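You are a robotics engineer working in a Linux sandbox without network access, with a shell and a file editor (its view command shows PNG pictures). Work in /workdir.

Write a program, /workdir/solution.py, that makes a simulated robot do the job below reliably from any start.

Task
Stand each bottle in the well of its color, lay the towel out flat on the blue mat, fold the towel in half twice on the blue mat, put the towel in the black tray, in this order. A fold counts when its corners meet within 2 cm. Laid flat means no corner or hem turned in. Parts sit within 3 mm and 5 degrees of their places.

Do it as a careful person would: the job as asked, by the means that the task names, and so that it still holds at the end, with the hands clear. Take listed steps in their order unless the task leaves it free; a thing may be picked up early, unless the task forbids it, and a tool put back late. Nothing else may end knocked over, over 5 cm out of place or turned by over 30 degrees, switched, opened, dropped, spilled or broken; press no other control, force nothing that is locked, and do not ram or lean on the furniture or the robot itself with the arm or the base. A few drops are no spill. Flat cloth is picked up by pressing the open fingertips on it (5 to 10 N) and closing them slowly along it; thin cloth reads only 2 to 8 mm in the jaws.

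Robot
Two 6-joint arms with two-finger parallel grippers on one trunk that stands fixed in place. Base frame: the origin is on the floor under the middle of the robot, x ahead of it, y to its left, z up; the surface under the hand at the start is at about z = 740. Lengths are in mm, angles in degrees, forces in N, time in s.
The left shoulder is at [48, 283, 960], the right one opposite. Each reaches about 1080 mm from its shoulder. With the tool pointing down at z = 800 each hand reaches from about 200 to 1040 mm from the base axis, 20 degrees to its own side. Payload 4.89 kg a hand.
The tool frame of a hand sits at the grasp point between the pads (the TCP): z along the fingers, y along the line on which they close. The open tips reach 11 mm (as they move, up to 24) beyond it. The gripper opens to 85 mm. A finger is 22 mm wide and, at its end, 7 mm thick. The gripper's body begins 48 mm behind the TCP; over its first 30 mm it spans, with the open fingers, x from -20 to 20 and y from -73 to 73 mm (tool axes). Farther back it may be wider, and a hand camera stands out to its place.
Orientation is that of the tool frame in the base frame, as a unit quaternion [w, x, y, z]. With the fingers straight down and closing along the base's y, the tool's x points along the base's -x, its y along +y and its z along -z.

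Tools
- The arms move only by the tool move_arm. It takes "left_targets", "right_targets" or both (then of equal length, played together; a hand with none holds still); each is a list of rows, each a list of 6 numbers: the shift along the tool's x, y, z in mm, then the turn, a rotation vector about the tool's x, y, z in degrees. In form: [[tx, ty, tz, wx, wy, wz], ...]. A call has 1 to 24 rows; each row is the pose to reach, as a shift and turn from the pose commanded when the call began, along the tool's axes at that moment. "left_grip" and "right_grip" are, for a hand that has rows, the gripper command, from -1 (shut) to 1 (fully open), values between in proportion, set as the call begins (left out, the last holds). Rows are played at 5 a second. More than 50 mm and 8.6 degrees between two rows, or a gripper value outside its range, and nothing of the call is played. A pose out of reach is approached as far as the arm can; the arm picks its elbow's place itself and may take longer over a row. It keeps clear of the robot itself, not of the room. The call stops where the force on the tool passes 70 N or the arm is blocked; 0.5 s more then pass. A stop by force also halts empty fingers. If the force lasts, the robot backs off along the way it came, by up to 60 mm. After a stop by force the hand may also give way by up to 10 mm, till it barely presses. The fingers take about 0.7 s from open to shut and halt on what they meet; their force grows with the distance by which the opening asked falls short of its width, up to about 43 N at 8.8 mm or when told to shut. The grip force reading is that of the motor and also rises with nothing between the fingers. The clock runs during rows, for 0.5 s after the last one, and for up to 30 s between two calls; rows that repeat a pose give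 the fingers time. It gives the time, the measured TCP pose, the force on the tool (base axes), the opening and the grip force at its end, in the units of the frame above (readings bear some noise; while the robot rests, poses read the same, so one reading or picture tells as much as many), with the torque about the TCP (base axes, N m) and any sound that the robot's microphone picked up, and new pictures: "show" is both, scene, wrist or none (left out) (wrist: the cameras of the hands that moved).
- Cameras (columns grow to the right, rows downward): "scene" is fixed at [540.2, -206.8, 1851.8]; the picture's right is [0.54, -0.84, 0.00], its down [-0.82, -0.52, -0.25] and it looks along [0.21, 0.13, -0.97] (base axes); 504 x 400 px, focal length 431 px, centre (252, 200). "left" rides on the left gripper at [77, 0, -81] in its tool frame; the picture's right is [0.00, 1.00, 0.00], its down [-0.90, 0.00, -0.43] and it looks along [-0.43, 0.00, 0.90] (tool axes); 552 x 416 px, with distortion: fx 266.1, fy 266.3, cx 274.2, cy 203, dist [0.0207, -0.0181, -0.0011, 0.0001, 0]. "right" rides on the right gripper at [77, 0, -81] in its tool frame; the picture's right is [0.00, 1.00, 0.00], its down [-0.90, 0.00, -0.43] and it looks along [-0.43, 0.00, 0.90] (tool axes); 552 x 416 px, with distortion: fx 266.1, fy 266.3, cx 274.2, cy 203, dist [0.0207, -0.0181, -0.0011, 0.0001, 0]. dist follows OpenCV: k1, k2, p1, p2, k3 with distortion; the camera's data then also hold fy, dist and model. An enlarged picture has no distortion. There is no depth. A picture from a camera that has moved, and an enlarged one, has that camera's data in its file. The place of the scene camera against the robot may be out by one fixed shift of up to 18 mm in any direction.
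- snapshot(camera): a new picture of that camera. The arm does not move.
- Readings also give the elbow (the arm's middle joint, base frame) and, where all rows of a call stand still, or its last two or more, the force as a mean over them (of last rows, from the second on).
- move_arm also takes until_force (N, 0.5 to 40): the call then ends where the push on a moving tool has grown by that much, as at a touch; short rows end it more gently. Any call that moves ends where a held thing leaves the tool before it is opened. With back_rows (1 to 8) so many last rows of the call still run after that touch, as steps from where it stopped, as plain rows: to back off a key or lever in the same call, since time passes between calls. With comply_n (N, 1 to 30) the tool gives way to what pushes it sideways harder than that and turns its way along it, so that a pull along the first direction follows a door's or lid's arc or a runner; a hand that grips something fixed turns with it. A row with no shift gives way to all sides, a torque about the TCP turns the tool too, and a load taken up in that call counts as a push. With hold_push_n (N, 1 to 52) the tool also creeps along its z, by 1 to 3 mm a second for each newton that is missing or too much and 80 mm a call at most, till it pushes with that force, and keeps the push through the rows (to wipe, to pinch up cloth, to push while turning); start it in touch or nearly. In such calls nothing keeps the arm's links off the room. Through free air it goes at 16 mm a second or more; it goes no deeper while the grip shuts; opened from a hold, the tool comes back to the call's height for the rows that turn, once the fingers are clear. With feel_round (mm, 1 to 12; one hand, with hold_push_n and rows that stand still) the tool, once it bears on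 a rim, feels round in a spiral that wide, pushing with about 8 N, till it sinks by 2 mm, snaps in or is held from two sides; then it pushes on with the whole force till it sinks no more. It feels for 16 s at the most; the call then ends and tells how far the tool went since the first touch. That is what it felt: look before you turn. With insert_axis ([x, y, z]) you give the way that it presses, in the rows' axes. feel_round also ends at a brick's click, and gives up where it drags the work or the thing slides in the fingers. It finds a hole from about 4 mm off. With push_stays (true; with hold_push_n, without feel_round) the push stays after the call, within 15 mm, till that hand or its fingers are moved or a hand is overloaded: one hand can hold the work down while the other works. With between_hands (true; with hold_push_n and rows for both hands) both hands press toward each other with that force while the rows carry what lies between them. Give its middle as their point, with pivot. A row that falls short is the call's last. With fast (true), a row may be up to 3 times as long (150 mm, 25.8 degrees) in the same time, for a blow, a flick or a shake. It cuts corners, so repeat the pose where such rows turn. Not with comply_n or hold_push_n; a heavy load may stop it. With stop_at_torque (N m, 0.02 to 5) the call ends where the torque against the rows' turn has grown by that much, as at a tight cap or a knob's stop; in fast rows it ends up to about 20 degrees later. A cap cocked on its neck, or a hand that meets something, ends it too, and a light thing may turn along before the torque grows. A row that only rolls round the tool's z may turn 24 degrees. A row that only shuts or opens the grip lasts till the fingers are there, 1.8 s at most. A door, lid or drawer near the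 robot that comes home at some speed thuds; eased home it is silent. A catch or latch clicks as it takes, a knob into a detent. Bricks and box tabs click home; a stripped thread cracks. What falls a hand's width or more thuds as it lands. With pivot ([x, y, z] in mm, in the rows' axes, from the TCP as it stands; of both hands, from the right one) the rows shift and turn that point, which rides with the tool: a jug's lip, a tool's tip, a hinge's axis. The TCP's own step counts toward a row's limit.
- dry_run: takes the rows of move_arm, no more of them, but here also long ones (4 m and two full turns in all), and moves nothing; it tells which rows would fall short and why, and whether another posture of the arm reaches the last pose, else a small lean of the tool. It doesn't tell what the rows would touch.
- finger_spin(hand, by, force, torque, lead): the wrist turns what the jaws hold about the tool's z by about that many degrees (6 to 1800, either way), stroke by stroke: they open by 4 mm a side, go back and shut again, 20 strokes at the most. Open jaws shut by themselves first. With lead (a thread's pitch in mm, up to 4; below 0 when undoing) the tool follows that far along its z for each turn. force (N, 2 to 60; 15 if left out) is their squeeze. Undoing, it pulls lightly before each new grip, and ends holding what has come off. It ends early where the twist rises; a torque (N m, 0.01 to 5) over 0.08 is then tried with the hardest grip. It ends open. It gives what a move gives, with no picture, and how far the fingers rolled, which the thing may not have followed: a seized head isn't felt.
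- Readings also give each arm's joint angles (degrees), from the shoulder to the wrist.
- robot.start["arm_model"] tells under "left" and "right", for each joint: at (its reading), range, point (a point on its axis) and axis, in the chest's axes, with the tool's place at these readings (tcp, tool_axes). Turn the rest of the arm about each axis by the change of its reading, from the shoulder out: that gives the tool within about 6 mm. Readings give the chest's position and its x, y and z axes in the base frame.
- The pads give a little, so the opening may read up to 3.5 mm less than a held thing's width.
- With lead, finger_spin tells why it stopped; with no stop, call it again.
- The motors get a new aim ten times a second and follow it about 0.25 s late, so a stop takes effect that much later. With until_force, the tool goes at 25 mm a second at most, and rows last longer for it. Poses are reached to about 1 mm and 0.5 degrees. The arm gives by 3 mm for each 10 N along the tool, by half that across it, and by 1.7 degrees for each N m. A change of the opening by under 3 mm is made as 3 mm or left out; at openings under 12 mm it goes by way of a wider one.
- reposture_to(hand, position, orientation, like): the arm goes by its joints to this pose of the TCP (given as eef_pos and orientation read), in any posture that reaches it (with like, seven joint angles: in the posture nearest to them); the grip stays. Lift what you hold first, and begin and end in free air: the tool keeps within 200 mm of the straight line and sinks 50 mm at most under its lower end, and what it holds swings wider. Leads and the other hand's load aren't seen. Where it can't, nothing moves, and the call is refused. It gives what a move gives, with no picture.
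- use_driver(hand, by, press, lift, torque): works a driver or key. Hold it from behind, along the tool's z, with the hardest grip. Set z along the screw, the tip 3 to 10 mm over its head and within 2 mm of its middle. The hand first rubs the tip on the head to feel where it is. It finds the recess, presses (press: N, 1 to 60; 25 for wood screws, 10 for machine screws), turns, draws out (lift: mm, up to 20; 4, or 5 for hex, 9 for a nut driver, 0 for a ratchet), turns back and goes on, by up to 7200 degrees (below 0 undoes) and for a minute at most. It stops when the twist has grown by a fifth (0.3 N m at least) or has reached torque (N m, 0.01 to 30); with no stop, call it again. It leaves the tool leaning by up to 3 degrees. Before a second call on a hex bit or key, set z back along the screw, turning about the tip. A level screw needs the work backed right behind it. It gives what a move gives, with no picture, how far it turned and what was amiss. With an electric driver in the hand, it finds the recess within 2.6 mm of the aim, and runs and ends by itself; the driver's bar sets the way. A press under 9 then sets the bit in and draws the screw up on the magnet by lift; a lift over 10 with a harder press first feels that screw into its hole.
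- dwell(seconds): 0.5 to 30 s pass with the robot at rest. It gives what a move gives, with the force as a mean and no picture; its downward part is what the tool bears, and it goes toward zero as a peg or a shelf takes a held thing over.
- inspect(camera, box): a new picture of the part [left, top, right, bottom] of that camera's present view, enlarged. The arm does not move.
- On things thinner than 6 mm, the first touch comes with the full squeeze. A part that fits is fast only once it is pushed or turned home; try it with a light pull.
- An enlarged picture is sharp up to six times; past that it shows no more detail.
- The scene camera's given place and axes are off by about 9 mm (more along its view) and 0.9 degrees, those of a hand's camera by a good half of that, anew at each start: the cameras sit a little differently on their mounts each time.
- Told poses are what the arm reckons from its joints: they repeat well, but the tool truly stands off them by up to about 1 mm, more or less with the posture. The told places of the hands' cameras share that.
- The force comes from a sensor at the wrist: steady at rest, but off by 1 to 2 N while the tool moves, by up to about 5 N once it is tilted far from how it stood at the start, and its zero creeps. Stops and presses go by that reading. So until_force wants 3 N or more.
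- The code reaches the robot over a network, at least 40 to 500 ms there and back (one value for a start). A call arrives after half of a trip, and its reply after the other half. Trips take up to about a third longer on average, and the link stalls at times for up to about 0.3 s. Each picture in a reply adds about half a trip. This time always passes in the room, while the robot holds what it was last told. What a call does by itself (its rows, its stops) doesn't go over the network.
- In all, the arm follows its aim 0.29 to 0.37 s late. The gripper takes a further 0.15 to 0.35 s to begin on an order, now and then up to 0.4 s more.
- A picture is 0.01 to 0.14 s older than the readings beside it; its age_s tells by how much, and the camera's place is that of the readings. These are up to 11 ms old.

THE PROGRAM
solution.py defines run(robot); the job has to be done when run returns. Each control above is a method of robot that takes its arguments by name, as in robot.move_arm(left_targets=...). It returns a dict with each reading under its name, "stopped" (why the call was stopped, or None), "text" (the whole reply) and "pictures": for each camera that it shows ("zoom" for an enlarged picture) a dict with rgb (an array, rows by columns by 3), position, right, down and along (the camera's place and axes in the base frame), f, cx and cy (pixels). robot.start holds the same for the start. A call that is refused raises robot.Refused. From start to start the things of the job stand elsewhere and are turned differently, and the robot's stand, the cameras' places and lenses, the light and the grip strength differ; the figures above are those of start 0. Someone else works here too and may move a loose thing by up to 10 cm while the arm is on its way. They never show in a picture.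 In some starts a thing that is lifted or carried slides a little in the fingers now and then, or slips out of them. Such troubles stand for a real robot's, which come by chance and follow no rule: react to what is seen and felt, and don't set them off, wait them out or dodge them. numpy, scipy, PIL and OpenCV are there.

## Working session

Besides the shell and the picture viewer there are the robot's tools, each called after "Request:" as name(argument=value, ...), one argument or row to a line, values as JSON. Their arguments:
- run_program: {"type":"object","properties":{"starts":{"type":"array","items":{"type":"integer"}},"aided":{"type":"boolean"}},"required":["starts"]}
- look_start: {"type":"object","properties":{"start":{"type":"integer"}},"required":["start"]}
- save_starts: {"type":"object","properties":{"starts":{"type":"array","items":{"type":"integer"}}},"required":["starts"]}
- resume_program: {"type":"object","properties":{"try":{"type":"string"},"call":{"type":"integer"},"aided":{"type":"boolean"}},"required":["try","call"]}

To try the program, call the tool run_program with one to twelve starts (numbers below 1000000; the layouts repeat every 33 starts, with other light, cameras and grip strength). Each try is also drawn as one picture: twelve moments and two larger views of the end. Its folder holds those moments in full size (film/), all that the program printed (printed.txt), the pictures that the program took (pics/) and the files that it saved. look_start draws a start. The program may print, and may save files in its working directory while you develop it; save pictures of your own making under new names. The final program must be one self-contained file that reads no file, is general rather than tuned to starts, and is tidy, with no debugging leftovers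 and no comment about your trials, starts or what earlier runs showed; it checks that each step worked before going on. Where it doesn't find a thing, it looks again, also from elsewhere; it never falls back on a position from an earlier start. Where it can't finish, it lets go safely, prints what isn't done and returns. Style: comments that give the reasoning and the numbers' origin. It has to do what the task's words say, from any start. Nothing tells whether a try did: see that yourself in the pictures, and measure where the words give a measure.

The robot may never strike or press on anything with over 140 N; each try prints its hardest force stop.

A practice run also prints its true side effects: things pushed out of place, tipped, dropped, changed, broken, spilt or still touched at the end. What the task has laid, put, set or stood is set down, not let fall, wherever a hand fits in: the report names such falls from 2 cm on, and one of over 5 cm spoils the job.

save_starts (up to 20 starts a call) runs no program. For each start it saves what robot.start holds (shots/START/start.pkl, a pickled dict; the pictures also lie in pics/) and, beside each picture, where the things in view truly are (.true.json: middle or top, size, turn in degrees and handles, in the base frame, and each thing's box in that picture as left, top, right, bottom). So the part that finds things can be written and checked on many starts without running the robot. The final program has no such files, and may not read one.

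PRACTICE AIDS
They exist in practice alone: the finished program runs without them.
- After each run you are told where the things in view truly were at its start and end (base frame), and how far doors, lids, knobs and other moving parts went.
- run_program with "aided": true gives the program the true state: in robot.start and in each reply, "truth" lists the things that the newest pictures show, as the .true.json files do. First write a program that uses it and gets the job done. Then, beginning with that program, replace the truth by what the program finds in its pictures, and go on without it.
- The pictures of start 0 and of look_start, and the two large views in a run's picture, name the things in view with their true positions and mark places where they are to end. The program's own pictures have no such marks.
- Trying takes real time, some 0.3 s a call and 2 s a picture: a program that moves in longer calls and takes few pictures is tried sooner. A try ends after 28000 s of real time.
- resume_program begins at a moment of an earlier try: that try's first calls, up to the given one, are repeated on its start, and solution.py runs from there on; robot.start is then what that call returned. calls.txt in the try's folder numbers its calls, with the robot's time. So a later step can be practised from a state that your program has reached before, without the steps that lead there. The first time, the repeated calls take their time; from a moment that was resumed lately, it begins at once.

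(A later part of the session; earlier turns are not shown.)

View /workdir/pics/m.png

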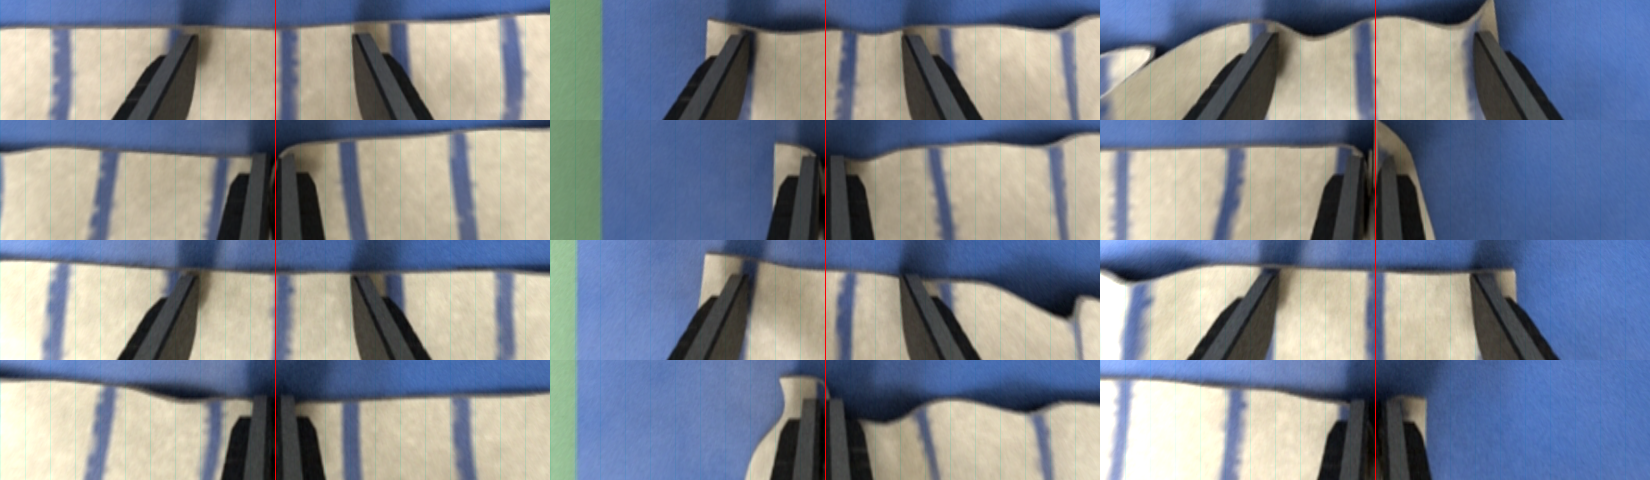

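```bash
cd /workdir; ls; ls dev dev/parts; wc -l dev/parts/*; cat dev/parts/00* dev/parts/05_dev.py dev/parts/10_vision.py
```

```text
dev
pics
runs
shots
solution.py
start0
dev:
__pycache__
build.py
cal.pkl
col.py
col2.py
crop.py
dbg.py
gather.py
lib0.py
mk.sh
mont.py
parts
r1.py
r_bottles.py
rect.py
show.sh
sol.py
t2.py
t3.py
t_cal.py
xp.py

dev/parts:
00_head.py
05_dev.py
10_vision.py
20_motion.py
30_bottle_vision.py
40_bench.py
50_bottles.py
    6 dev/parts/00_head.py
   50 dev/parts/05_dev.py
  315 dev/parts/10_vision.py
  195 dev/parts/20_motion.py
  118 dev/parts/30_bottle_vision.py
  198 dev/parts/40_bench.py
  266 dev/parts/50_bottles.py
 1148 total
from typing import NamedTuple

import cv2
import numpy as np
from scipy.optimize import least_squares
from scipy.spatial.transform import Rotation
import time as _time, pickle as _pickle
_T0 = _time.time()
_NV = [0]
LOGFILE = "log.txt"
np.set_printoptions(precision=1, suppress=True, linewidth=220)


def log(*a):
    if LOGFILE is None:
        print(*a)
        return
    with open(LOGFILE, "a") as f:
        print(*a, file=f)


_CALLS = [0]


def log_state(b, aims, options):
    r = b.state
    extra = [l for l in r["text"].split("\n") if not l.startswith(("clock", "left", "right", "chest"))]
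    log(f"  [{r['clock']:.1f}s/{_time.time() - _T0:.0f}]",
        *[f"{h[0].upper()}{np.array(r[h + '_eef_pos'])} e{np.array(r[h + '_eef_pos']) - aims[h]} F{np.array(r[h + '_force'])} w{r[h + '_width']}"
          + (f" T{100 * np.array(r[h + '_ft_torque']) @ b.pose(h).axes} lev{np.degrees(b.pose(h).axes[2, 1]):.2f}" if "hold_push_n" in options else "") for h in aims],
        {k: (round(v, 2) if isinstance(v, float) else v) for k, v in options.items()} or "", extra or "")


class DevStop(BaseException):
    pass


LIMIT = [1e9]


def keep_view(view, picture, b):
    _NV[0] += 1
    view.number = _NV[0]
    if _time.time() - _T0 > LIMIT[0]:
        raise DevStop()
    log(f"  view {_NV[0]} {view.camera}")
    with open(f"v{_NV[0]:03d}.pkl", "wb") as f:
        _pickle.dump(dict(camera=view.camera, picture=picture, fix=b.fixes[view.camera], gain=view.gain,
                          state={k: v for k, v in b.state.items() if k != "pictures"}), f)


def truth(b, name):
    for t in b.state.get("truth") or []:
        if name in t["name"]:
            return t.get("own_corners") or (t.get("centre") or t.get("top"), t.get("yaw"), t.get("tilt"))
    return ''
# ---------------------------------------------------------------- geometry

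UP = np.array([0.0, 0.0, 1.0])
TABLE_Z = 740.0     # given with the task; every contact is still made by feel
MAT_Z = 742.0       # the mat is 2 mm thick
CADDY_Z = 776.0     # the caddy is a block 36 mm high


def unit(v):
    v = np.asarray(v, float)
    return v / np.maximum(np.linalg.norm(v, axis=-1, keepdims=True), 1e-9)


def dist(a, b):
    return float(np.linalg.norm(np.subtract(a, b)))


def polar(degrees):
    a = np.radians(degrees)
    return np.stack([np.cos(a), np.sin(a)], -1)


def heading(v):
    return float(np.degrees(np.arctan2(v[1], v[0])))


def wrap(degrees, period=360.0):
    return (degrees + period / 2) % period - period / 2


def left_of(v):
    v = np.asarray(v, float)
    return np.stack([-v[..., 1], v[..., 0]], -1)


def at_height(xy, z):
    xy = np.asarray(xy, float)[..., :2]
    return np.concatenate([xy, np.broadcast_to(z, xy.shape[:-1])[..., None]], -1)


def turned(xy, degrees):
    """Points of the plane turned about the origin (both arguments broadcast)."""
    d = polar(degrees)
    xy = np.asarray(xy, float)
    return xy[..., :1] * d + xy[..., 1:2] * left_of(d)


def placed(xy, pose):
    """Points given in the frame of a thing that lies at pose (x, y, turn)."""
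    return np.asarray(pose[:2]) + turned(xy, pose[2])


def local(xy, pose):
    return turned(np.asarray(xy, float)[..., :2] - np.asarray(pose[:2]), -pose[2])


def rotation(rotvec_degrees):
    return Rotation.from_rotvec(rotvec_degrees, degrees=True).as_matrix()


def rotvec(matrix):
    return Rotation.from_matrix(matrix).as_rotvec(degrees=True)


def grid(*axes):
    """All combinations of the given values, one to a row."""
    return np.stack(np.meshgrid(*axes, indexing="ij"), -1).reshape(-1, len(axes))


def around(reach, step):
    n = int(round(reach / step))
    return np.arange(-n, n + 1) * float(step)


# ---------------------------------------------------------------- pictures

UNSEEN, OTHER, TABLE, MAT, DARK, WHITE, RED, ORANGE, YELLOW, GREEN, BLUE, PURPLE = range(12)
COLOR_NAMES = {WHITE: "white", YELLOW: "yellow", ORANGE: "orange", RED: "red",
               PURPLE: "purple", BLUE: "blue", GREEN: "green"}

# Hue (degrees), saturation and value of each class, measured in pictures that were
# balanced so that the green table reads TABLE_RGB. Later rows overrule earlier ones.
TABLE_RGB = np.array([96.0, 132.0, 96.0])
COLOR_RANGES = [
    (WHITE, (0, 360), (0.00, 0.24), (0.38, 9)),
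    (TABLE, (88, 165), (0.17, 0.47), (0.20, 9)),
    (MAT, (195, 240), (0.32, 0.66), (0.20, 9)),
    (RED, (340, 360), (0.52, 1), (0.22, 9)),
    (RED, (0, 11), (0.52, 1), (0.22, 9)),
    (ORANGE, (11, 37), (0.62, 1), (0.38, 9)),
    (YELLOW, (39, 78), (0.55, 1), (0.33, 9)),
    (ORANGE, (11, 42), (0.50, 1), (0.66, 9)),     # overexposed
    (YELLOW, (48, 85), (0.44, 1), (0.66, 9)),     # overexposed
    (GREEN, (95, 165), (0.47, 1), (0.18, 9)),
    (BLUE, (212, 248), (0.66, 1), (0.20, 9)),
    (PURPLE, (252, 305), (0.40, 1), (0.18, 9)),
    (DARK, (0, 360), (0.00, 0.40), (0.00, 0.30)),
    (DARK, (0, 360), (0.00, 1), (0.00, 0.16)),
]


class View:
    """A picture and its camera. `fix` is the measured error of the camera's mount: a shift
    (mm) and a turn (degrees) in the camera's own axes."""

    def __init__(self, camera, picture, fix, last_gain=None):
        self.camera = camera
        self.told_position = np.array(picture["position"], float)
        told = np.array([picture["right"], picture["down"], picture["along"]], float).T
        self.told_axes = Rotation.from_matrix(told).as_matrix()
        self.focal = np.array([picture["f"], picture.get("fy", picture["f"])], float)
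        self.centre = np.array([picture["cx"], picture["cy"]], float) - 0.5
        self.lens = np.array(picture.get("dist", np.zeros(5)), float)
        self.set_fix(fix)
        rgb = np.ascontiguousarray(picture["rgb"][..., :3], np.uint8)
        self.gain = self._balance(rgb, last_gain)
        self.rgb = (rgb * self.gain).astype(np.float32)
        self.hsv = cv2.cvtColor(cv2.GaussianBlur(self.rgb, (0, 0), 0.8) / 255, cv2.COLOR_RGB2HSV)
        self.labels = np.full(rgb.shape[:2], OTHER, np.uint8)
        for label, *ranges in COLOR_RANGES:
            low, high = np.array(ranges, float).T
            self.labels[cv2.inRange(self.hsv, low, high) > 0] = label

    @staticmethod
    def _balance(rgb, last_gain):
        """Gains that undo the light and the camera's cast; the last ones if too little table shows."""
        green = cv2.inRange(cv2.cvtColor(rgb, cv2.COLOR_RGB2HSV), (38, 40, 40), (88, 120, 255)) > 0
        if green.mean() > 0.1:
            return TABLE_RGB / np.median(rgb[green], 0)
        return np.ones(3) if last_gain is None else last_gain

    def set_fix(self, fix):
        self.position = self.told_position + self.told_axes @ fix[:3]
        self.axes = self.told_axes @ rotation(fix[3:])

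    def project(self, points):
        d = (np.asarray(points, float) - self.position) @ self.axes
        n = np.clip(d[..., :2] / np.maximum(d[..., 2:], 1e-3), -1.8, 1.8)
        if self.lens.any():
            k1, k2, p1, p2, k3 = self.lens
            x, y = n[..., 0], n[..., 1]
            r2 = np.minimum(x * x + y * y, 2.2)     # the polynomial only holds within the picture
            radial = 1 + r2 * (k1 + r2 * (k2 + r2 * k3))
            n = np.stack([x * radial + 2 * p1 * x * y + p2 * (r2 + 2 * x * x),
                          y * radial + p1 * (r2 + 2 * y * y) + 2 * p2 * x * y], -1)
        return n * self.focal + self.centre

    def own_rays(self, points):
        """Directions to the points in the camera's axes: what the pixels say, whatever the fix."""
        return (np.asarray(points, float) - self.position) @ self.axes

    def on_plane(self, own_rays, z):
        rays = own_rays @ self.axes.T
        return self.position + rays * ((z - self.position[2]) / rays[..., 2])[..., None]

    def label_at(self, points):
        u, v = np.moveaxis(np.rint(self.project(points)).astype(int), -1, 0)
        rows, columns = self.labels.shape
        inside = (u >= 0) & (u < columns) & (v >= 0) & (v < rows)
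        return np.where(inside, self.labels[v.clip(0, rows - 1), u.clip(0, columns - 1)], UNSEEN)

    def color_at(self, points):
        """Colors at a two-dimensional array of points."""
        pixels = self.project(points).astype(np.float32)
        return cv2.remap(self.rgb, pixels[..., 0], pixels[..., 1], cv2.INTER_LINEAR,
                         borderMode=cv2.BORDER_REPLICATE)

    def pixel_size(self, point):
        return dist(point, self.position) / self.focal[0]

    def find_edges(self, points, normals, inner, reach):
        """Looks along each normal, `reach` mm to both sides, for the step from the class `inner`
        to something else. Returns the steps' offsets (mm) and which of them are clear."""
        steps = np.linspace(-reach, reach, 41)
        line = points[:, None] + normals[:, None] * steps[:, None]
        colors = self.color_at(line)
        start, change = colors[:, :4].mean(1), colors[:, -4:].mean(1) - colors[:, :4].mean(1)
        contrast = np.linalg.norm(change, axis=1)
        share = np.einsum("nkc,nc->nk", colors - start[:, None], change) / np.maximum(contrast, 1)[:, None] ** 2
        # The area under a sharpened step gives its place to a fraction of a pixel.
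        offsets = reach * (1 - 2 * np.clip(2.5 * share - 0.75, 0, 1).mean(1))
        first, last = self.label_at(line[:, 2]), self.label_at(line[:, -3])
        clear = (first == inner) & (last != UNSEEN) & (last != inner) & (contrast > 15)
        return offsets, clear & (np.abs(offsets) < 0.75 * reach), last


# ---------------------------------------------------------------- flat things: mat, caddy, tray

class Pattern:
    """A flat thing as seen from above: spots of known color to search by, and edges (point,
    outward normal, class inside, class outside or UNSEEN for any) to measure by."""

    def __init__(self, z, period, spots, edges):
        self.z, self.period = z, period
        self.spots, self.spot_labels = (np.array(column) for column in zip(*spots))
        self.edges, self.normals, self.inner, self.outer = (np.array(column) for column in zip(*edges))

    def scores(self, view, poses):
        points = poses[:, None, :2] + turned(self.spots, poses[:, 2:3])
        return (view.label_at(at_height(points, self.z)) == self.spot_labels).mean(1)

    def search(self, view, centres, turns):
        """The best pose, coarse to fine, and the share of the spots that agree with it."""
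        poses = np.array([[*c, t] for c in centres for t in turns])
        scores = np.concatenate([self.scores(view, part) for part in np.array_split(poses, len(poses) // 4000 + 1)])
        found = []
        for pose in poses[np.argsort(-scores)[:10]]:
            for reach in (12.0, 4.0):
                near = pose + grid(*[around(reach, reach / 3)] * 3)
                scores = self.scores(view, near)
                pose = near[scores >= scores.max() - 1e-9].mean(0)
            found.append((pose, scores.max()))
        return max(found, key=lambda f: f[1])

    def misfit(self, view, pose, sighting):
        """Distances (mm) of the edge points in a sighting from the edges at this pose."""
        index, rays = sighting
        seen = local(view.on_plane(rays, self.z), pose)
        return ((seen - self.edges[index]) * self.normals[index]).sum(1)

    def measure(self, view, pose):
        """Refines a pose by the edges. Returns it with the sighting of the edge points."""
        size = view.pixel_size(at_height(pose, self.z))
        for reach in (max(8.0, 5 * size), max(4.0, 4 * size), max(3.0, 3.5 * size)):
            points = at_height(placed(self.edges, pose), self.z)
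            normals = at_height(turned(self.normals, pose[2]), 0.0)
            offsets, clear, beyond = view.find_edges(points, normals, self.inner, reach)
            index = np.flatnonzero(clear & ((self.outer == UNSEEN) | (beyond == self.outer)))
            sighting = index, view.own_rays((points + normals * offsets[:, None])[index])
            if len(index) < 12:
                break
            start = pose    # a slight pull to the start keeps a thing put where few edges show
            pose = least_squares(lambda p: np.r_[self.misfit(view, p, sighting), 0.02 * (p - start)],
                                 start, loss="soft_l1", f_scale=size / 2).x
        return pose, sighting


def rectangle_pattern(z, size, label, corner):
    """A plain rectangle on the table whose corners are rounded over `corner` mm."""
    half = np.array(size) / 2
    spots = [(p, label) for p in grid(*[np.linspace(-0.6, 0.6, 3)] * 2) * half]
    edges = []
    for normal in polar([0, 90, 180, 270]):
        out, length = abs(normal @ half), abs(left_of(normal) @ half) - corner
        for s in np.linspace(-length, length, 6):
            point = normal * out + left_of(normal) * s
            spots += [(point - normal * 11, label), (point + normal * 11, TABLE)]
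        for s in np.linspace(-length, length, 30):
            edges.append((normal * out + left_of(normal) * s, normal, label, TABLE))
    return Pattern(z, 180, spots, edges)


# The color wheel, measured in pictures: six sectors in this order anticlockwise, out to a
# radius of 77 mm, round a white disc of 30 mm; the wells are 35 mm wide.
SECTORS = (ORANGE, RED, PURPLE, BLUE, GREEN, YELLOW)
WHEEL_RADIUS, DISC_RADIUS, RING_RADIUS = 77.0, 30.0, 55.0
CADDY_SIZE = np.array([170.0, 156.0])
WELL_FLOOR_Z = 748.0    # by feel: the wells are 28 mm deep
WELLS = {WHITE: np.zeros(2), **{color: RING_RADIUS * polar(60 * k) for k, color in enumerate(SECTORS)}}


def wheel_pattern():
    spots, edges = [], []
    for k, color in enumerate(SECTORS):
        for side in (-1, 1):
            spots.append((24 * polar(60 * k + 15 * side), WHITE))
            spots += [(r * polar(60 * k + a * side), color) for r, a in ((38, 21), (52, 24), (68, 24), (71, 16))]
        for a in 60 * k + np.arange(-25, 26, 5):
            edges.append((DISC_RADIUS * polar(a), polar(a), WHITE, color))
            if abs(a - 60 * k) > 5:     # in the middle of a sector the well comes too near the rim
                edges.append((WHEEL_RADIUS * polar(a), polar(a), color, UNSEEN))
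        for r in np.arange(36, 73, 3):
            edges.append((r * polar(60 * k + 30), polar(60 * k + 120), color, SECTORS[(k + 1) % 6]))
    return Pattern(CADDY_Z, 360, spots, edges)


MAT_SIZE, TRAY_SIZE = (380.0, 450.0), (194.0, 244.0)    # measured, mm
TRAY_FLOOR_Z, TRAY_RIM_Z = 744.0, 764.0
PATTERNS = {"mat": rectangle_pattern(MAT_Z, MAT_SIZE, MAT, 15),
            # A slanted view shows the tray's near wall too: its outline fits best at half height.
            "tray": rectangle_pattern((TABLE_Z + TRAY_RIM_Z) / 2, np.add(TRAY_SIZE, 7), DARK, 30),
            "caddy": wheel_pattern()}

# How far a camera's mount may be off, from the robot's data sheet (mm and degrees per axis).
MOUNT_ERROR = {"left": np.repeat([4.0, 0.5], 3), "right": np.repeat([4.0, 0.5], 3),
               "scene": np.repeat([15.0, 1.0], 3)}


def fit_cameras(sightings, poses):
    """Finds the cameras' fixes and the things' poses that make all sightings (view, name of
    the thing, edge points) agree. Returns both, and each sighting's median misfit in pixels."""
    cameras, names = list(MOUNT_ERROR), list(poses)
    spread = np.concatenate([MOUNT_ERROR[camera] for camera in cameras])

    def split(x):
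        return (dict(zip(cameras, x[:len(spread)].reshape(-1, 6))),
                dict(zip(names, x[len(spread):].reshape(-1, 3))))

    def misfits(x):
        fixes, where = split(x)
        parts = []
        for view, name, sighting in sightings:
            view.set_fix(fixes[view.camera])
            pattern = PATTERNS[name]
            size = view.pixel_size(at_height(where[name], pattern.z))
            parts.append(pattern.misfit(view, where[name], sighting) / size)
        return parts

    def residuals(x):
        return np.concatenate(misfits(x) + [x[:len(spread)] / spread])

    x = np.concatenate([np.zeros(len(spread))] + [poses[name] for name in names])
    x = least_squares(residuals, x).x
    x = least_squares(residuals, x, loss="soft_l1", f_scale=0.5).x
    return (*split(x), [np.median(np.abs(part)) if len(part) else 0.0 for part in misfits(x)])
```

```bash
cd /workdir; cat dev/parts/20_motion.py dev/parts/40_bench.py
```

```text
# ---------------------------------------------------------------- arms

HANDS = ("left", "right")
SIDE = {"left": 1.0, "right": -1.0}
FINGERS_DOWN = np.diag([-1.0, 1.0, -1.0])
CAMERA_IN_TOOL = np.array([77.0, 0.0, -81.0])
OPEN = 85.0


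class Pose(NamedTuple):
    point: np.ndarray
    axes: np.ndarray

    def shifted(self, by):
        return Pose(self.point + by, self.axes)

    def raised_to(self, z):
        return Pose(at_height(self.point, z), self.axes)


def tool_axes(yaw, tilt=0.0, toward=None):
    """Fingers down with the camera on the side opposite to the heading `yaw`, then leaned so
    that the tips point `tilt` degrees toward the heading `toward` (by default `yaw`)."""
    axis = at_height(-left_of(polar(yaw if toward is None else toward)), 0.0)
    return rotation(axis * tilt) @ rotation(UP * yaw) @ FINGERS_DOWN


def turn_between(a, b):
    """Rotation vector (degrees) of the shortest turn from direction a to direction b."""
    axis = np.cross(a, b)
    return unit(axis) * np.degrees(np.arctan2(np.linalg.norm(axis), np.dot(a, b)))


class Arm:
    """Reach of one arm in its working posture (elbow up), from the robot's own arm model."""

    def __init__(self, hand, start):
        model = start["arm_model"][hand]
        joints, axes = np.array(model["point"], float), np.array(model["axis"], float)
        self.base = np.array(start["chest position"], float) + joints[0]
        self.sideways = (joints[5] - joints[0]) @ axes[1]       # of the wrist from the arm's plane
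        self.stretch = sum(np.linalg.norm(np.cross(joints[b] - joints[a], axes[1])) for a, b in ((1, 3), (3, 4)))
        self.wrist = abs((joints[6] - joints[5]) @ axes[5])
        self.hand = abs((model["tcp"] - joints[5]) @ axes[6])

    def posture(self, pose):
        """Heading of the arm's plane, length of the stretched part, and the last two joints."""
        z = pose.axes[:, 2]
        centre = pose.point - self.hand * z - self.base
        radius = max(np.hypot(*centre[:2]), abs(self.sideways) + 1)
        plane = heading(centre) - np.degrees(np.arcsin(self.sideways / radius))
        across = at_height(left_of(polar(plane)), 0.0)
        link = unit(np.cross(z, across))
        length = np.linalg.norm(centre - across * self.sideways - link * self.wrist)
        roll = np.degrees(np.arctan2(pose.axes[:, 1] @ link, -pose.axes[:, 0] @ link))
        return plane, length, np.degrees(np.arccos(z @ across)), roll

    def reaches(self, pose, spare=12.0):
        """With `spare` mm left in the elbow, clear of the wrist's dead points and the roll's stops."""
        _, length, bend, roll = self.posture(pose)
        return 260 < length < self.stretch - spare and 22 < bend < 158 and abs(roll) < 165

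    def nearest(self, pose):
        """The pose, drawn in toward the shoulder as far as it takes to reach it."""
        inward = at_height(unit((self.base - pose.point)[:2]), 0.0)
        return pose.shifted(inward * max(0.0, 1.1 * (self.posture(pose)[1] - self.stretch + 25)))

    def leaning(self, point, yaw, spare=25.0):
        """The pose at this point, with the tips leaned away from the shoulder as little as it
        takes to reach it: 45 degrees add 140 mm at the table and 220 mm high above it."""
        for tilt in range(0, 65, 5):
            pose = Pose(np.asarray(point, float), tool_axes(yaw, tilt, heading(point - self.base)))
            if self.posture(pose)[1] < self.stretch - spare:
                break
        return self.nearest(pose)

    def coordinates(self, pose):
        """Point, lean and yaw. The yaw is counted so that a straight blend of two such
        vectors never takes the roll joint across its stop."""
        lean = turn_between(-UP, pose.axes[:, 2])
        yaw = heading(-(rotation(-lean) @ pose.axes)[:, 0])
        plane, _, _, roll = self.posture(pose)
        near = plane - roll
        return np.r_[pose.point, lean, near + wrap(yaw - near)]

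    @staticmethod
    def pose(coordinates):
        return Pose(coordinates[:3], rotation(coordinates[3:6]) @ tool_axes(coordinates[6]))


class Body:
    """The robot: moves in the base frame, and pictures with the cameras' measured fixes."""

    def __init__(self, robot):
        self.robot = robot
        self.state = robot.start
        self.arms = {hand: Arm(hand, robot.start) for hand in HANDS}
        self.fixes = {camera: np.zeros(6) for camera in MOUNT_ERROR}
        self.gains = {}

    def pose(self, hand):
        w, x, y, z = self.state[hand + "_orientation"]
        return Pose(np.array(self.state[hand + "_eef_pos"], float), Rotation.from_quat([x, y, z, w]).as_matrix())

    def width(self, hand):
        return self.state[hand + "_width"]

    def force(self, hand):
        return np.array(self.state[hand + "_force"], float)

    def _rows(self, paths, step, turn):
        """Cuts the paths (lists of poses, equally long) into rows of at most `step` mm and `turn` degrees."""
        knots = {hand: np.array([self.arms[hand].coordinates(p) for p in [self.pose(hand), *path]])
                 for hand, path in paths.items()}
        counts = 1
        for k in knots.values():
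            change = np.diff(k, axis=0)
            angle = np.linalg.norm(change[:, 3:6], axis=1) + np.abs(change[:, 6])
            need = np.maximum(np.linalg.norm(change[:, :3], axis=1) / step, angle / turn)
            counts = np.maximum(counts, np.ceil(need - 1e-6).astype(int))
        times = np.concatenate([i + np.arange(1, n + 1) / n for i, n in enumerate(counts)])
        if len(times) > 2:      # ease into the end, so that the arm does not swing past it
            times = np.r_[times[:-1], times[-1] - 0.3 * (times[-1] - times[-2]), times[-1]]
        return {hand: [Arm.pose(np.array([np.interp(t, np.arange(len(k)), c) for c in k.T])) for t in times]
                for hand, k in knots.items()}

    def move(self, paths, step=45.0, turn=8.0, rest=0, widths=None, show=None, **options):
        """Moves each hand to its pose, or through its list of poses, and waits `rest` rows.
        Returns why the robot stopped early, or None."""
        paths = {hand: [path] if isinstance(path, Pose) else list(path) for hand, path in paths.items()}
        rows = {hand: r + r[-1:] * rest for hand, r in self._rows(paths, step, turn).items()}
        for hand, width in (widths or {}).items():
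            options[hand + "_grip"] = float(np.clip(2 * width / OPEN - 1, -1, 1))
        origin = {hand: self.pose(hand) for hand in rows}
        total = len(next(iter(rows.values())))
        for first in range(0, total, 24):
            call = dict(options)
            for hand, (point, axes) in origin.items():
                part = rows[hand][first:first + 24]
                call[hand + "_targets"] = [[*map(float, (p.point - point) @ axes), *map(float, rotvec(axes.T @ p.axes))]
                                           for p in part]
                origin[hand] = part[-1]
            if show and first + 24 >= total:
                call["show"] = show
            self.state = self.robot.move_arm(**call)
            log_state(self, {h: r[-1].point for h, r in rows.items()}, options)  #DEV
            if self.state["stopped"]:
                return self.state["stopped"]
            if "hold_push_n" not in options and any(dist(self.pose(h).point, origin[h].point) > 12 for h in rows):
                return "out of reach"
        return None

    def stay(self, hands, rows=1, **options):
        """Rows that stand still: to open or shut the fingers, or to press."""
        return self.move({hand: self.pose(hand) for hand in hands}, rest=rows - 1, **options)

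    def settle(self, hand, pose, within=0.7):
        """Makes up for the millimetre or so by which a move falls beside its aim."""
        for _ in range(2):
            if dist(self.pose(hand).point, pose.point) > within:
                self.move({hand: pose}, rest=1)

    def view(self, camera):
        """The picture that came with the last move, or else a new one."""
        picture = (self.state.get("pictures") or {}).get(camera)
        if picture is None:
            picture = self.robot.snapshot(camera=camera)["pictures"][camera]
        return self._view(camera, picture)

    def _view(self, camera, picture):
        view = View(camera, picture, self.fixes[camera], self.gains.get(camera))
        self.gains[camera] = view.gain
        keep_view(view, picture, self)  #DEV
        return view

    def close_up(self, whole, points):
        """An enlarged picture of the part of the view `whole` in which these points lie."""
        pixels = whole.project(points).reshape(-1, 2)
        size = np.array(whole.labels.shape[::-1], float)
        half = size / 2 * np.clip((np.ptp(pixels, axis=0) / size).max(), 1 / 6, 1)
        middle = np.clip((pixels.min(0) + pixels.max(0)) / 2, half, size - half)
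        box = [int(round(c)) for c in (*(middle - half), *(middle + half))]
        return self._view(whole.camera, self.robot.inspect(camera=whole.camera, box=box)["pictures"]["zoom"])


def hand_points(width):
    """Points on the outside of a hand (tool frame): fingers, their links, body and camera."""
    parts = [grid([-11, 0, 11], side * (width / 2 + np.array([0, thick])), [z])
             for side in (-1, 1) for z, thick in ((22, 7), (10, 9), (-2, 11), (-14, 14))]
    parts += [grid([-15, 0, 15], side * (width / 2 + np.linspace(0, thick, 4)), [z])
              for side in (-1, 1) for z, thick in ((-24, 20), (-36, 28))]
    parts.append(grid([-20, 0, 20], np.linspace(-68, 68, 12), [-48, -63, -78]))
    parts.append(grid(np.linspace(-38, 38, 7), np.linspace(-38, 38, 7), [-80, -110, -140]))
    parts.append(CAMERA_IN_TOOL + grid([-24, -12, 0, 12, 24], [-24, -12, 0, 12, 24], [-30, -10, 10]))
    return np.concatenate(parts).astype(float)
# ---------------------------------------------------------------- the work place

class GiveUp(Exception):
    """A step cannot be finished; the text says why."""


class Bench:
    """Where the mat, the caddy, the tray and the bottles are, and moves that keep clear of them."""

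    TRAVEL_Z = 955.0    # a carried bottle then passes 25 mm over the tips of the others

    def __init__(self, body):
        self.body = body
        self.poses = {}
        self.bottles = {}

    # ---- getting about

    def route(self, hand, goal, height):
        """Up to `height`, across, and down to the goal."""
        arm, here = self.body.arms[hand], self.body.pose(hand)
        return [arm.nearest(here.raised_to(max(here.point[2], height))) if here.point[2] < height - 1 else here,
                arm.nearest(goal.raised_to(height)) if goal.point[2] < height - 1 else goal, goal]

    def travel(self, goals, height=TRAVEL_Z, **options):
        return self.body.move({hand: self.route(hand, goal, height) for hand, goal in goals.items()}, **options)

    @staticmethod
    def rest_pose(hand):
        """Beside the trunk, where the arm hides nothing of the table from the scene camera."""
        return Pose(np.array([470.0, 520.0 * SIDE[hand], 1000.0]), tool_axes(0))

    def park(self, hands=HANDS, **options):
        away = {hand: self.rest_pose(hand) for hand in hands
                if dist(self.body.pose(hand).point, self.rest_pose(hand).point) > 20}
        if away:
            self.travel(away, **options)

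    def look_from(self, spots, **options):
        """Pictures from the hands' cameras, the fingers pointing down at (x, y, z, yaw)."""
        goals = {hand: self.body.arms[hand].nearest(Pose(np.array(spot[:3], float), tool_axes(spot[3])))
                 for hand, spot in spots.items()}
        self.travel(goals, height=900.0, rest=2, show="wrist", widths=dict.fromkeys(spots, OPEN), **options)
        return {hand: self.body.view(hand) for hand in spots}

    def inside(self, name, size, points, margin=0.0):
        return (np.abs(local(points, self.poses[name])) < np.array(size) / 2 + margin).all(-1)

    def surface_z(self, points):
        """Height of what a thing would lie on."""
        z = np.where(self.inside("mat", MAT_SIZE, points), MAT_Z, TABLE_Z)
        return np.where(self.inside("tray", TRAY_SIZE, points), TRAY_FLOOR_Z, z)

    def clearance(self, points, skip=None):
        """Least distance of the points from the bottles (but one), the caddy and the far side,
        where the instruction card leans back from about 30 mm behind the mat."""
        gaps = [bottle.distance(points).min() for color, bottle in self.bottles.items() if color != skip]
        beyond = np.c_[np.abs(local(points, self.poses["caddy"])) - CADDY_SIZE / 2, points[:, 2] - CADDY_Z]
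        gaps.append(beyond.max(1).min())
        far = self.poses["mat"][0] + MAT_SIZE[0] / 2 + 30
        gaps.append((far + 0.25 * (points[:, 2] - TABLE_Z) - points[:, 0]).min())
        return min(gaps)

    # ---- the mat, the caddy and the tray

    def search(self, name, view, reach=None):
        """Finds a flat thing in a view, anywhere or near its last place: pose, score and sighting."""
        pattern = PATTERNS[name]
        step, turn = {"mat": (15, 6), "tray": (15, 10), "caddy": (12, 20)}[name]
        if reach is None:
            centres = grid(np.arange(600, 1040, step), np.arange(-750, 750, step))
            turns = np.arange(-90, pattern.period - 90, turn)
        else:
            centres = self.poses[name][:2] + grid(*[around(reach, step / 2)] * 2)
            turns = self.poses[name][2] + around(reach / 4, turn / 2) * (name != "mat")
        pose, score = pattern.search(view, centres, np.unique(turns))
        pose, sighting = pattern.measure(view, pose)
        return pose, score, sighting

    def find(self, name):
        """Looks for a flat thing with the scene camera and then from the hands, till it is found."""
        for hand, y in ((None, 0), ("right", -380), ("right", -80), ("left", 250), (None, 0)):
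            if hand is None:
                self.park(rest=2, show="scene")
                view = self.body.view("scene")
            else:
                self.park([other for other in HANDS if other != hand])
                view = self.look_from({hand: (780, y, 1080, 0)})[hand]
            pose, score, sighting = self.search(name, view)
            log("find", name, pose, score)  #DEV
            if score > 0.55:
                self.poses[name] = pose
                return view, name, sighting
        raise GiveUp(f"the {name} was not found")

    def survey(self):
        """Finds everything, and measures how the cameras sit: the wells leave a bottle about
        1 mm of play, while the cameras' given places are some 5 mm off. Seen from several
        sides and heights, the caddy and the mat only stay put with the right correction."""
        sightings = [self.find("mat"), self.find("caddy")]
        tray_view = self.find("tray")[0]
        (mat_x, mat_y, _), (caddy_x, caddy_y, _) = self.poses["mat"], self.poses["caddy"]
        overhead = []
        for left, right in (((1080, 0), (1020, 0)), ((1000, -80), (910, -80)),
                            ((930, 10), (910, 0)), ((1000, 90), (910, 80))):
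            views = self.look_from({"left": (mat_x - 60, max(mat_y + 110, caddy_y + 400), *left),
                                    "right": (caddy_x, caddy_y, *right)})
            overhead += views.values()
            for hand, name in (("left", "mat"), ("right", "caddy"), ("right", "mat")):
                _, score, sighting = self.search(name, views[hand], reach=45)
                if score > 0.35 and len(sighting[0]) > 25:
                    sightings.append((views[hand], name, sighting))
        self.calibrate(sightings)
        for view in overhead + [tray_view]:
            view.set_fix(self.body.fixes[view.camera])
        self.poses["tray"] = self.search("tray", tray_view, reach=60)[0]
        self.find_bottles(COLOR_NAMES, overhead)

    def calibrate(self, sightings):
        """Fits the cameras' fixes. A sighting that fits badly (of a thing that was moved in
        between, say) is left out and the fit repeated."""
        poses = {name: self.poses[name] for name in ("mat", "caddy")}
        while True:
            fixes, found, misfits = fit_cameras(sightings, poses)
            log("calibrate", fixes, found, np.array(misfits) * 10)  #DEV
            if max(misfits) < 1.0 or len(sightings) <= 6:
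                break
            sightings.pop(int(np.argmax(misfits)))
        self.body.fixes = fixes
        self.poses.update(found)

    def check_caddy(self, view):
        """Measures the caddy anew in a near view. False if it does not show there."""
        pattern = PATTERNS["caddy"]
        pose, sighting = pattern.measure(view, self.poses["caddy"])
        if pattern.scores(view, pose[None])[0] < 0.4:
            pose, score, sighting = self.search("caddy", view, reach=120)
            if score < 0.4:
                return False
        log("caddy", pose, len(sighting[0]), pattern.scores(view, pose[None])[0], truth(self.body, "caddy"))  #DEV
        if len(sighting[0]) >= 40:
            self.move_caddy(pose)
        return True

    def move_caddy(self, pose):
        """Notes the caddy's new place; the bottles that stand in it go along."""
        for color, bottle in self.bottles.items():
            if self.in_well(bottle):
                self.bottles[color] = bottle._replace(foot=at_height(placed(WELLS[color], pose), bottle.foot[2]))
        self.poses["caddy"] = pose

    # ---- the bottles

    def well(self, color):
        return at_height(placed(WELLS[color], self.poses["caddy"]), WELL_FLOOR_Z)

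    def in_well(self, bottle):
        return bottle.upright and dist(bottle.foot, self.well(bottle.color)) < 6

    def free_places(self, centre=None, reach=130):
        """Points of the table's top, outside the caddy, where a bottle could be."""
        if centre is None:
            xy = grid(np.arange(560, self.poses["mat"][0] + 260, 5), np.arange(-780, 780, 5))
        else:
            xy = centre[:2] + grid(*[around(reach, 4)] * 2)
        xy = xy[~self.inside("caddy", CADDY_SIZE, xy, 8)]
        return at_height(xy, self.surface_z(xy))

    def find_bottles(self, colors, views):
        """Finds bottles anywhere on the table. In one slanted view a standing bottle looks much
        like a lying one, so each candidate is judged by the three views that show it best."""
        places = self.free_places()
        for color in colors:
            found = [find_bottle(view, color, places, lying) for view in views for lying in (False, True)]
            best, best_score = None, 0.5
            for bottle, own_score in found:
                if own_score > 0.5:
                    scores = sorted(bottle_scores(view, color, bottle.foot[None], bottle.axis[None])[0] for view in views)
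                    score = 0.9 * np.mean(scores[-3:]) + 0.1 * own_score
                    if score > best_score:
                        best, best_score = bottle, score
            log("bottle", COLOR_NAMES[color], best, best_score)  #DEV
            self.bottles.pop(color, None)
            if best is not None:
                self.bottles[color] = best

    def recount_bottles(self):
        """Looks over the whole table for the bottles that are not in their wells."""
        colors = [c for c in COLOR_NAMES if c not in self.bottles or not self.in_well(self.bottles[c])]
        mat_x, mat_y, _ = self.poses["mat"]
        self.park(rest=2, show="scene")
        whole = self.body.view("scene")
        views = [self.body.close_up(whole, at_height(grid([560, 1080], [mat_y - 500, mat_y + 350]), TABLE_Z))]
        for shift in (0, 1):
            views += self.look_from({"left": (mat_x - 110 + 90 * shift, mat_y + 240 - 100 * shift, 1060, -30 * shift),
                                     "right": (mat_x - 20 - 90 * shift, mat_y - 200 - 100 * shift, 1060, 30 - 30 * shift)}).values()
        self.find_bottles(colors, views)
        self.park(["left"])
```

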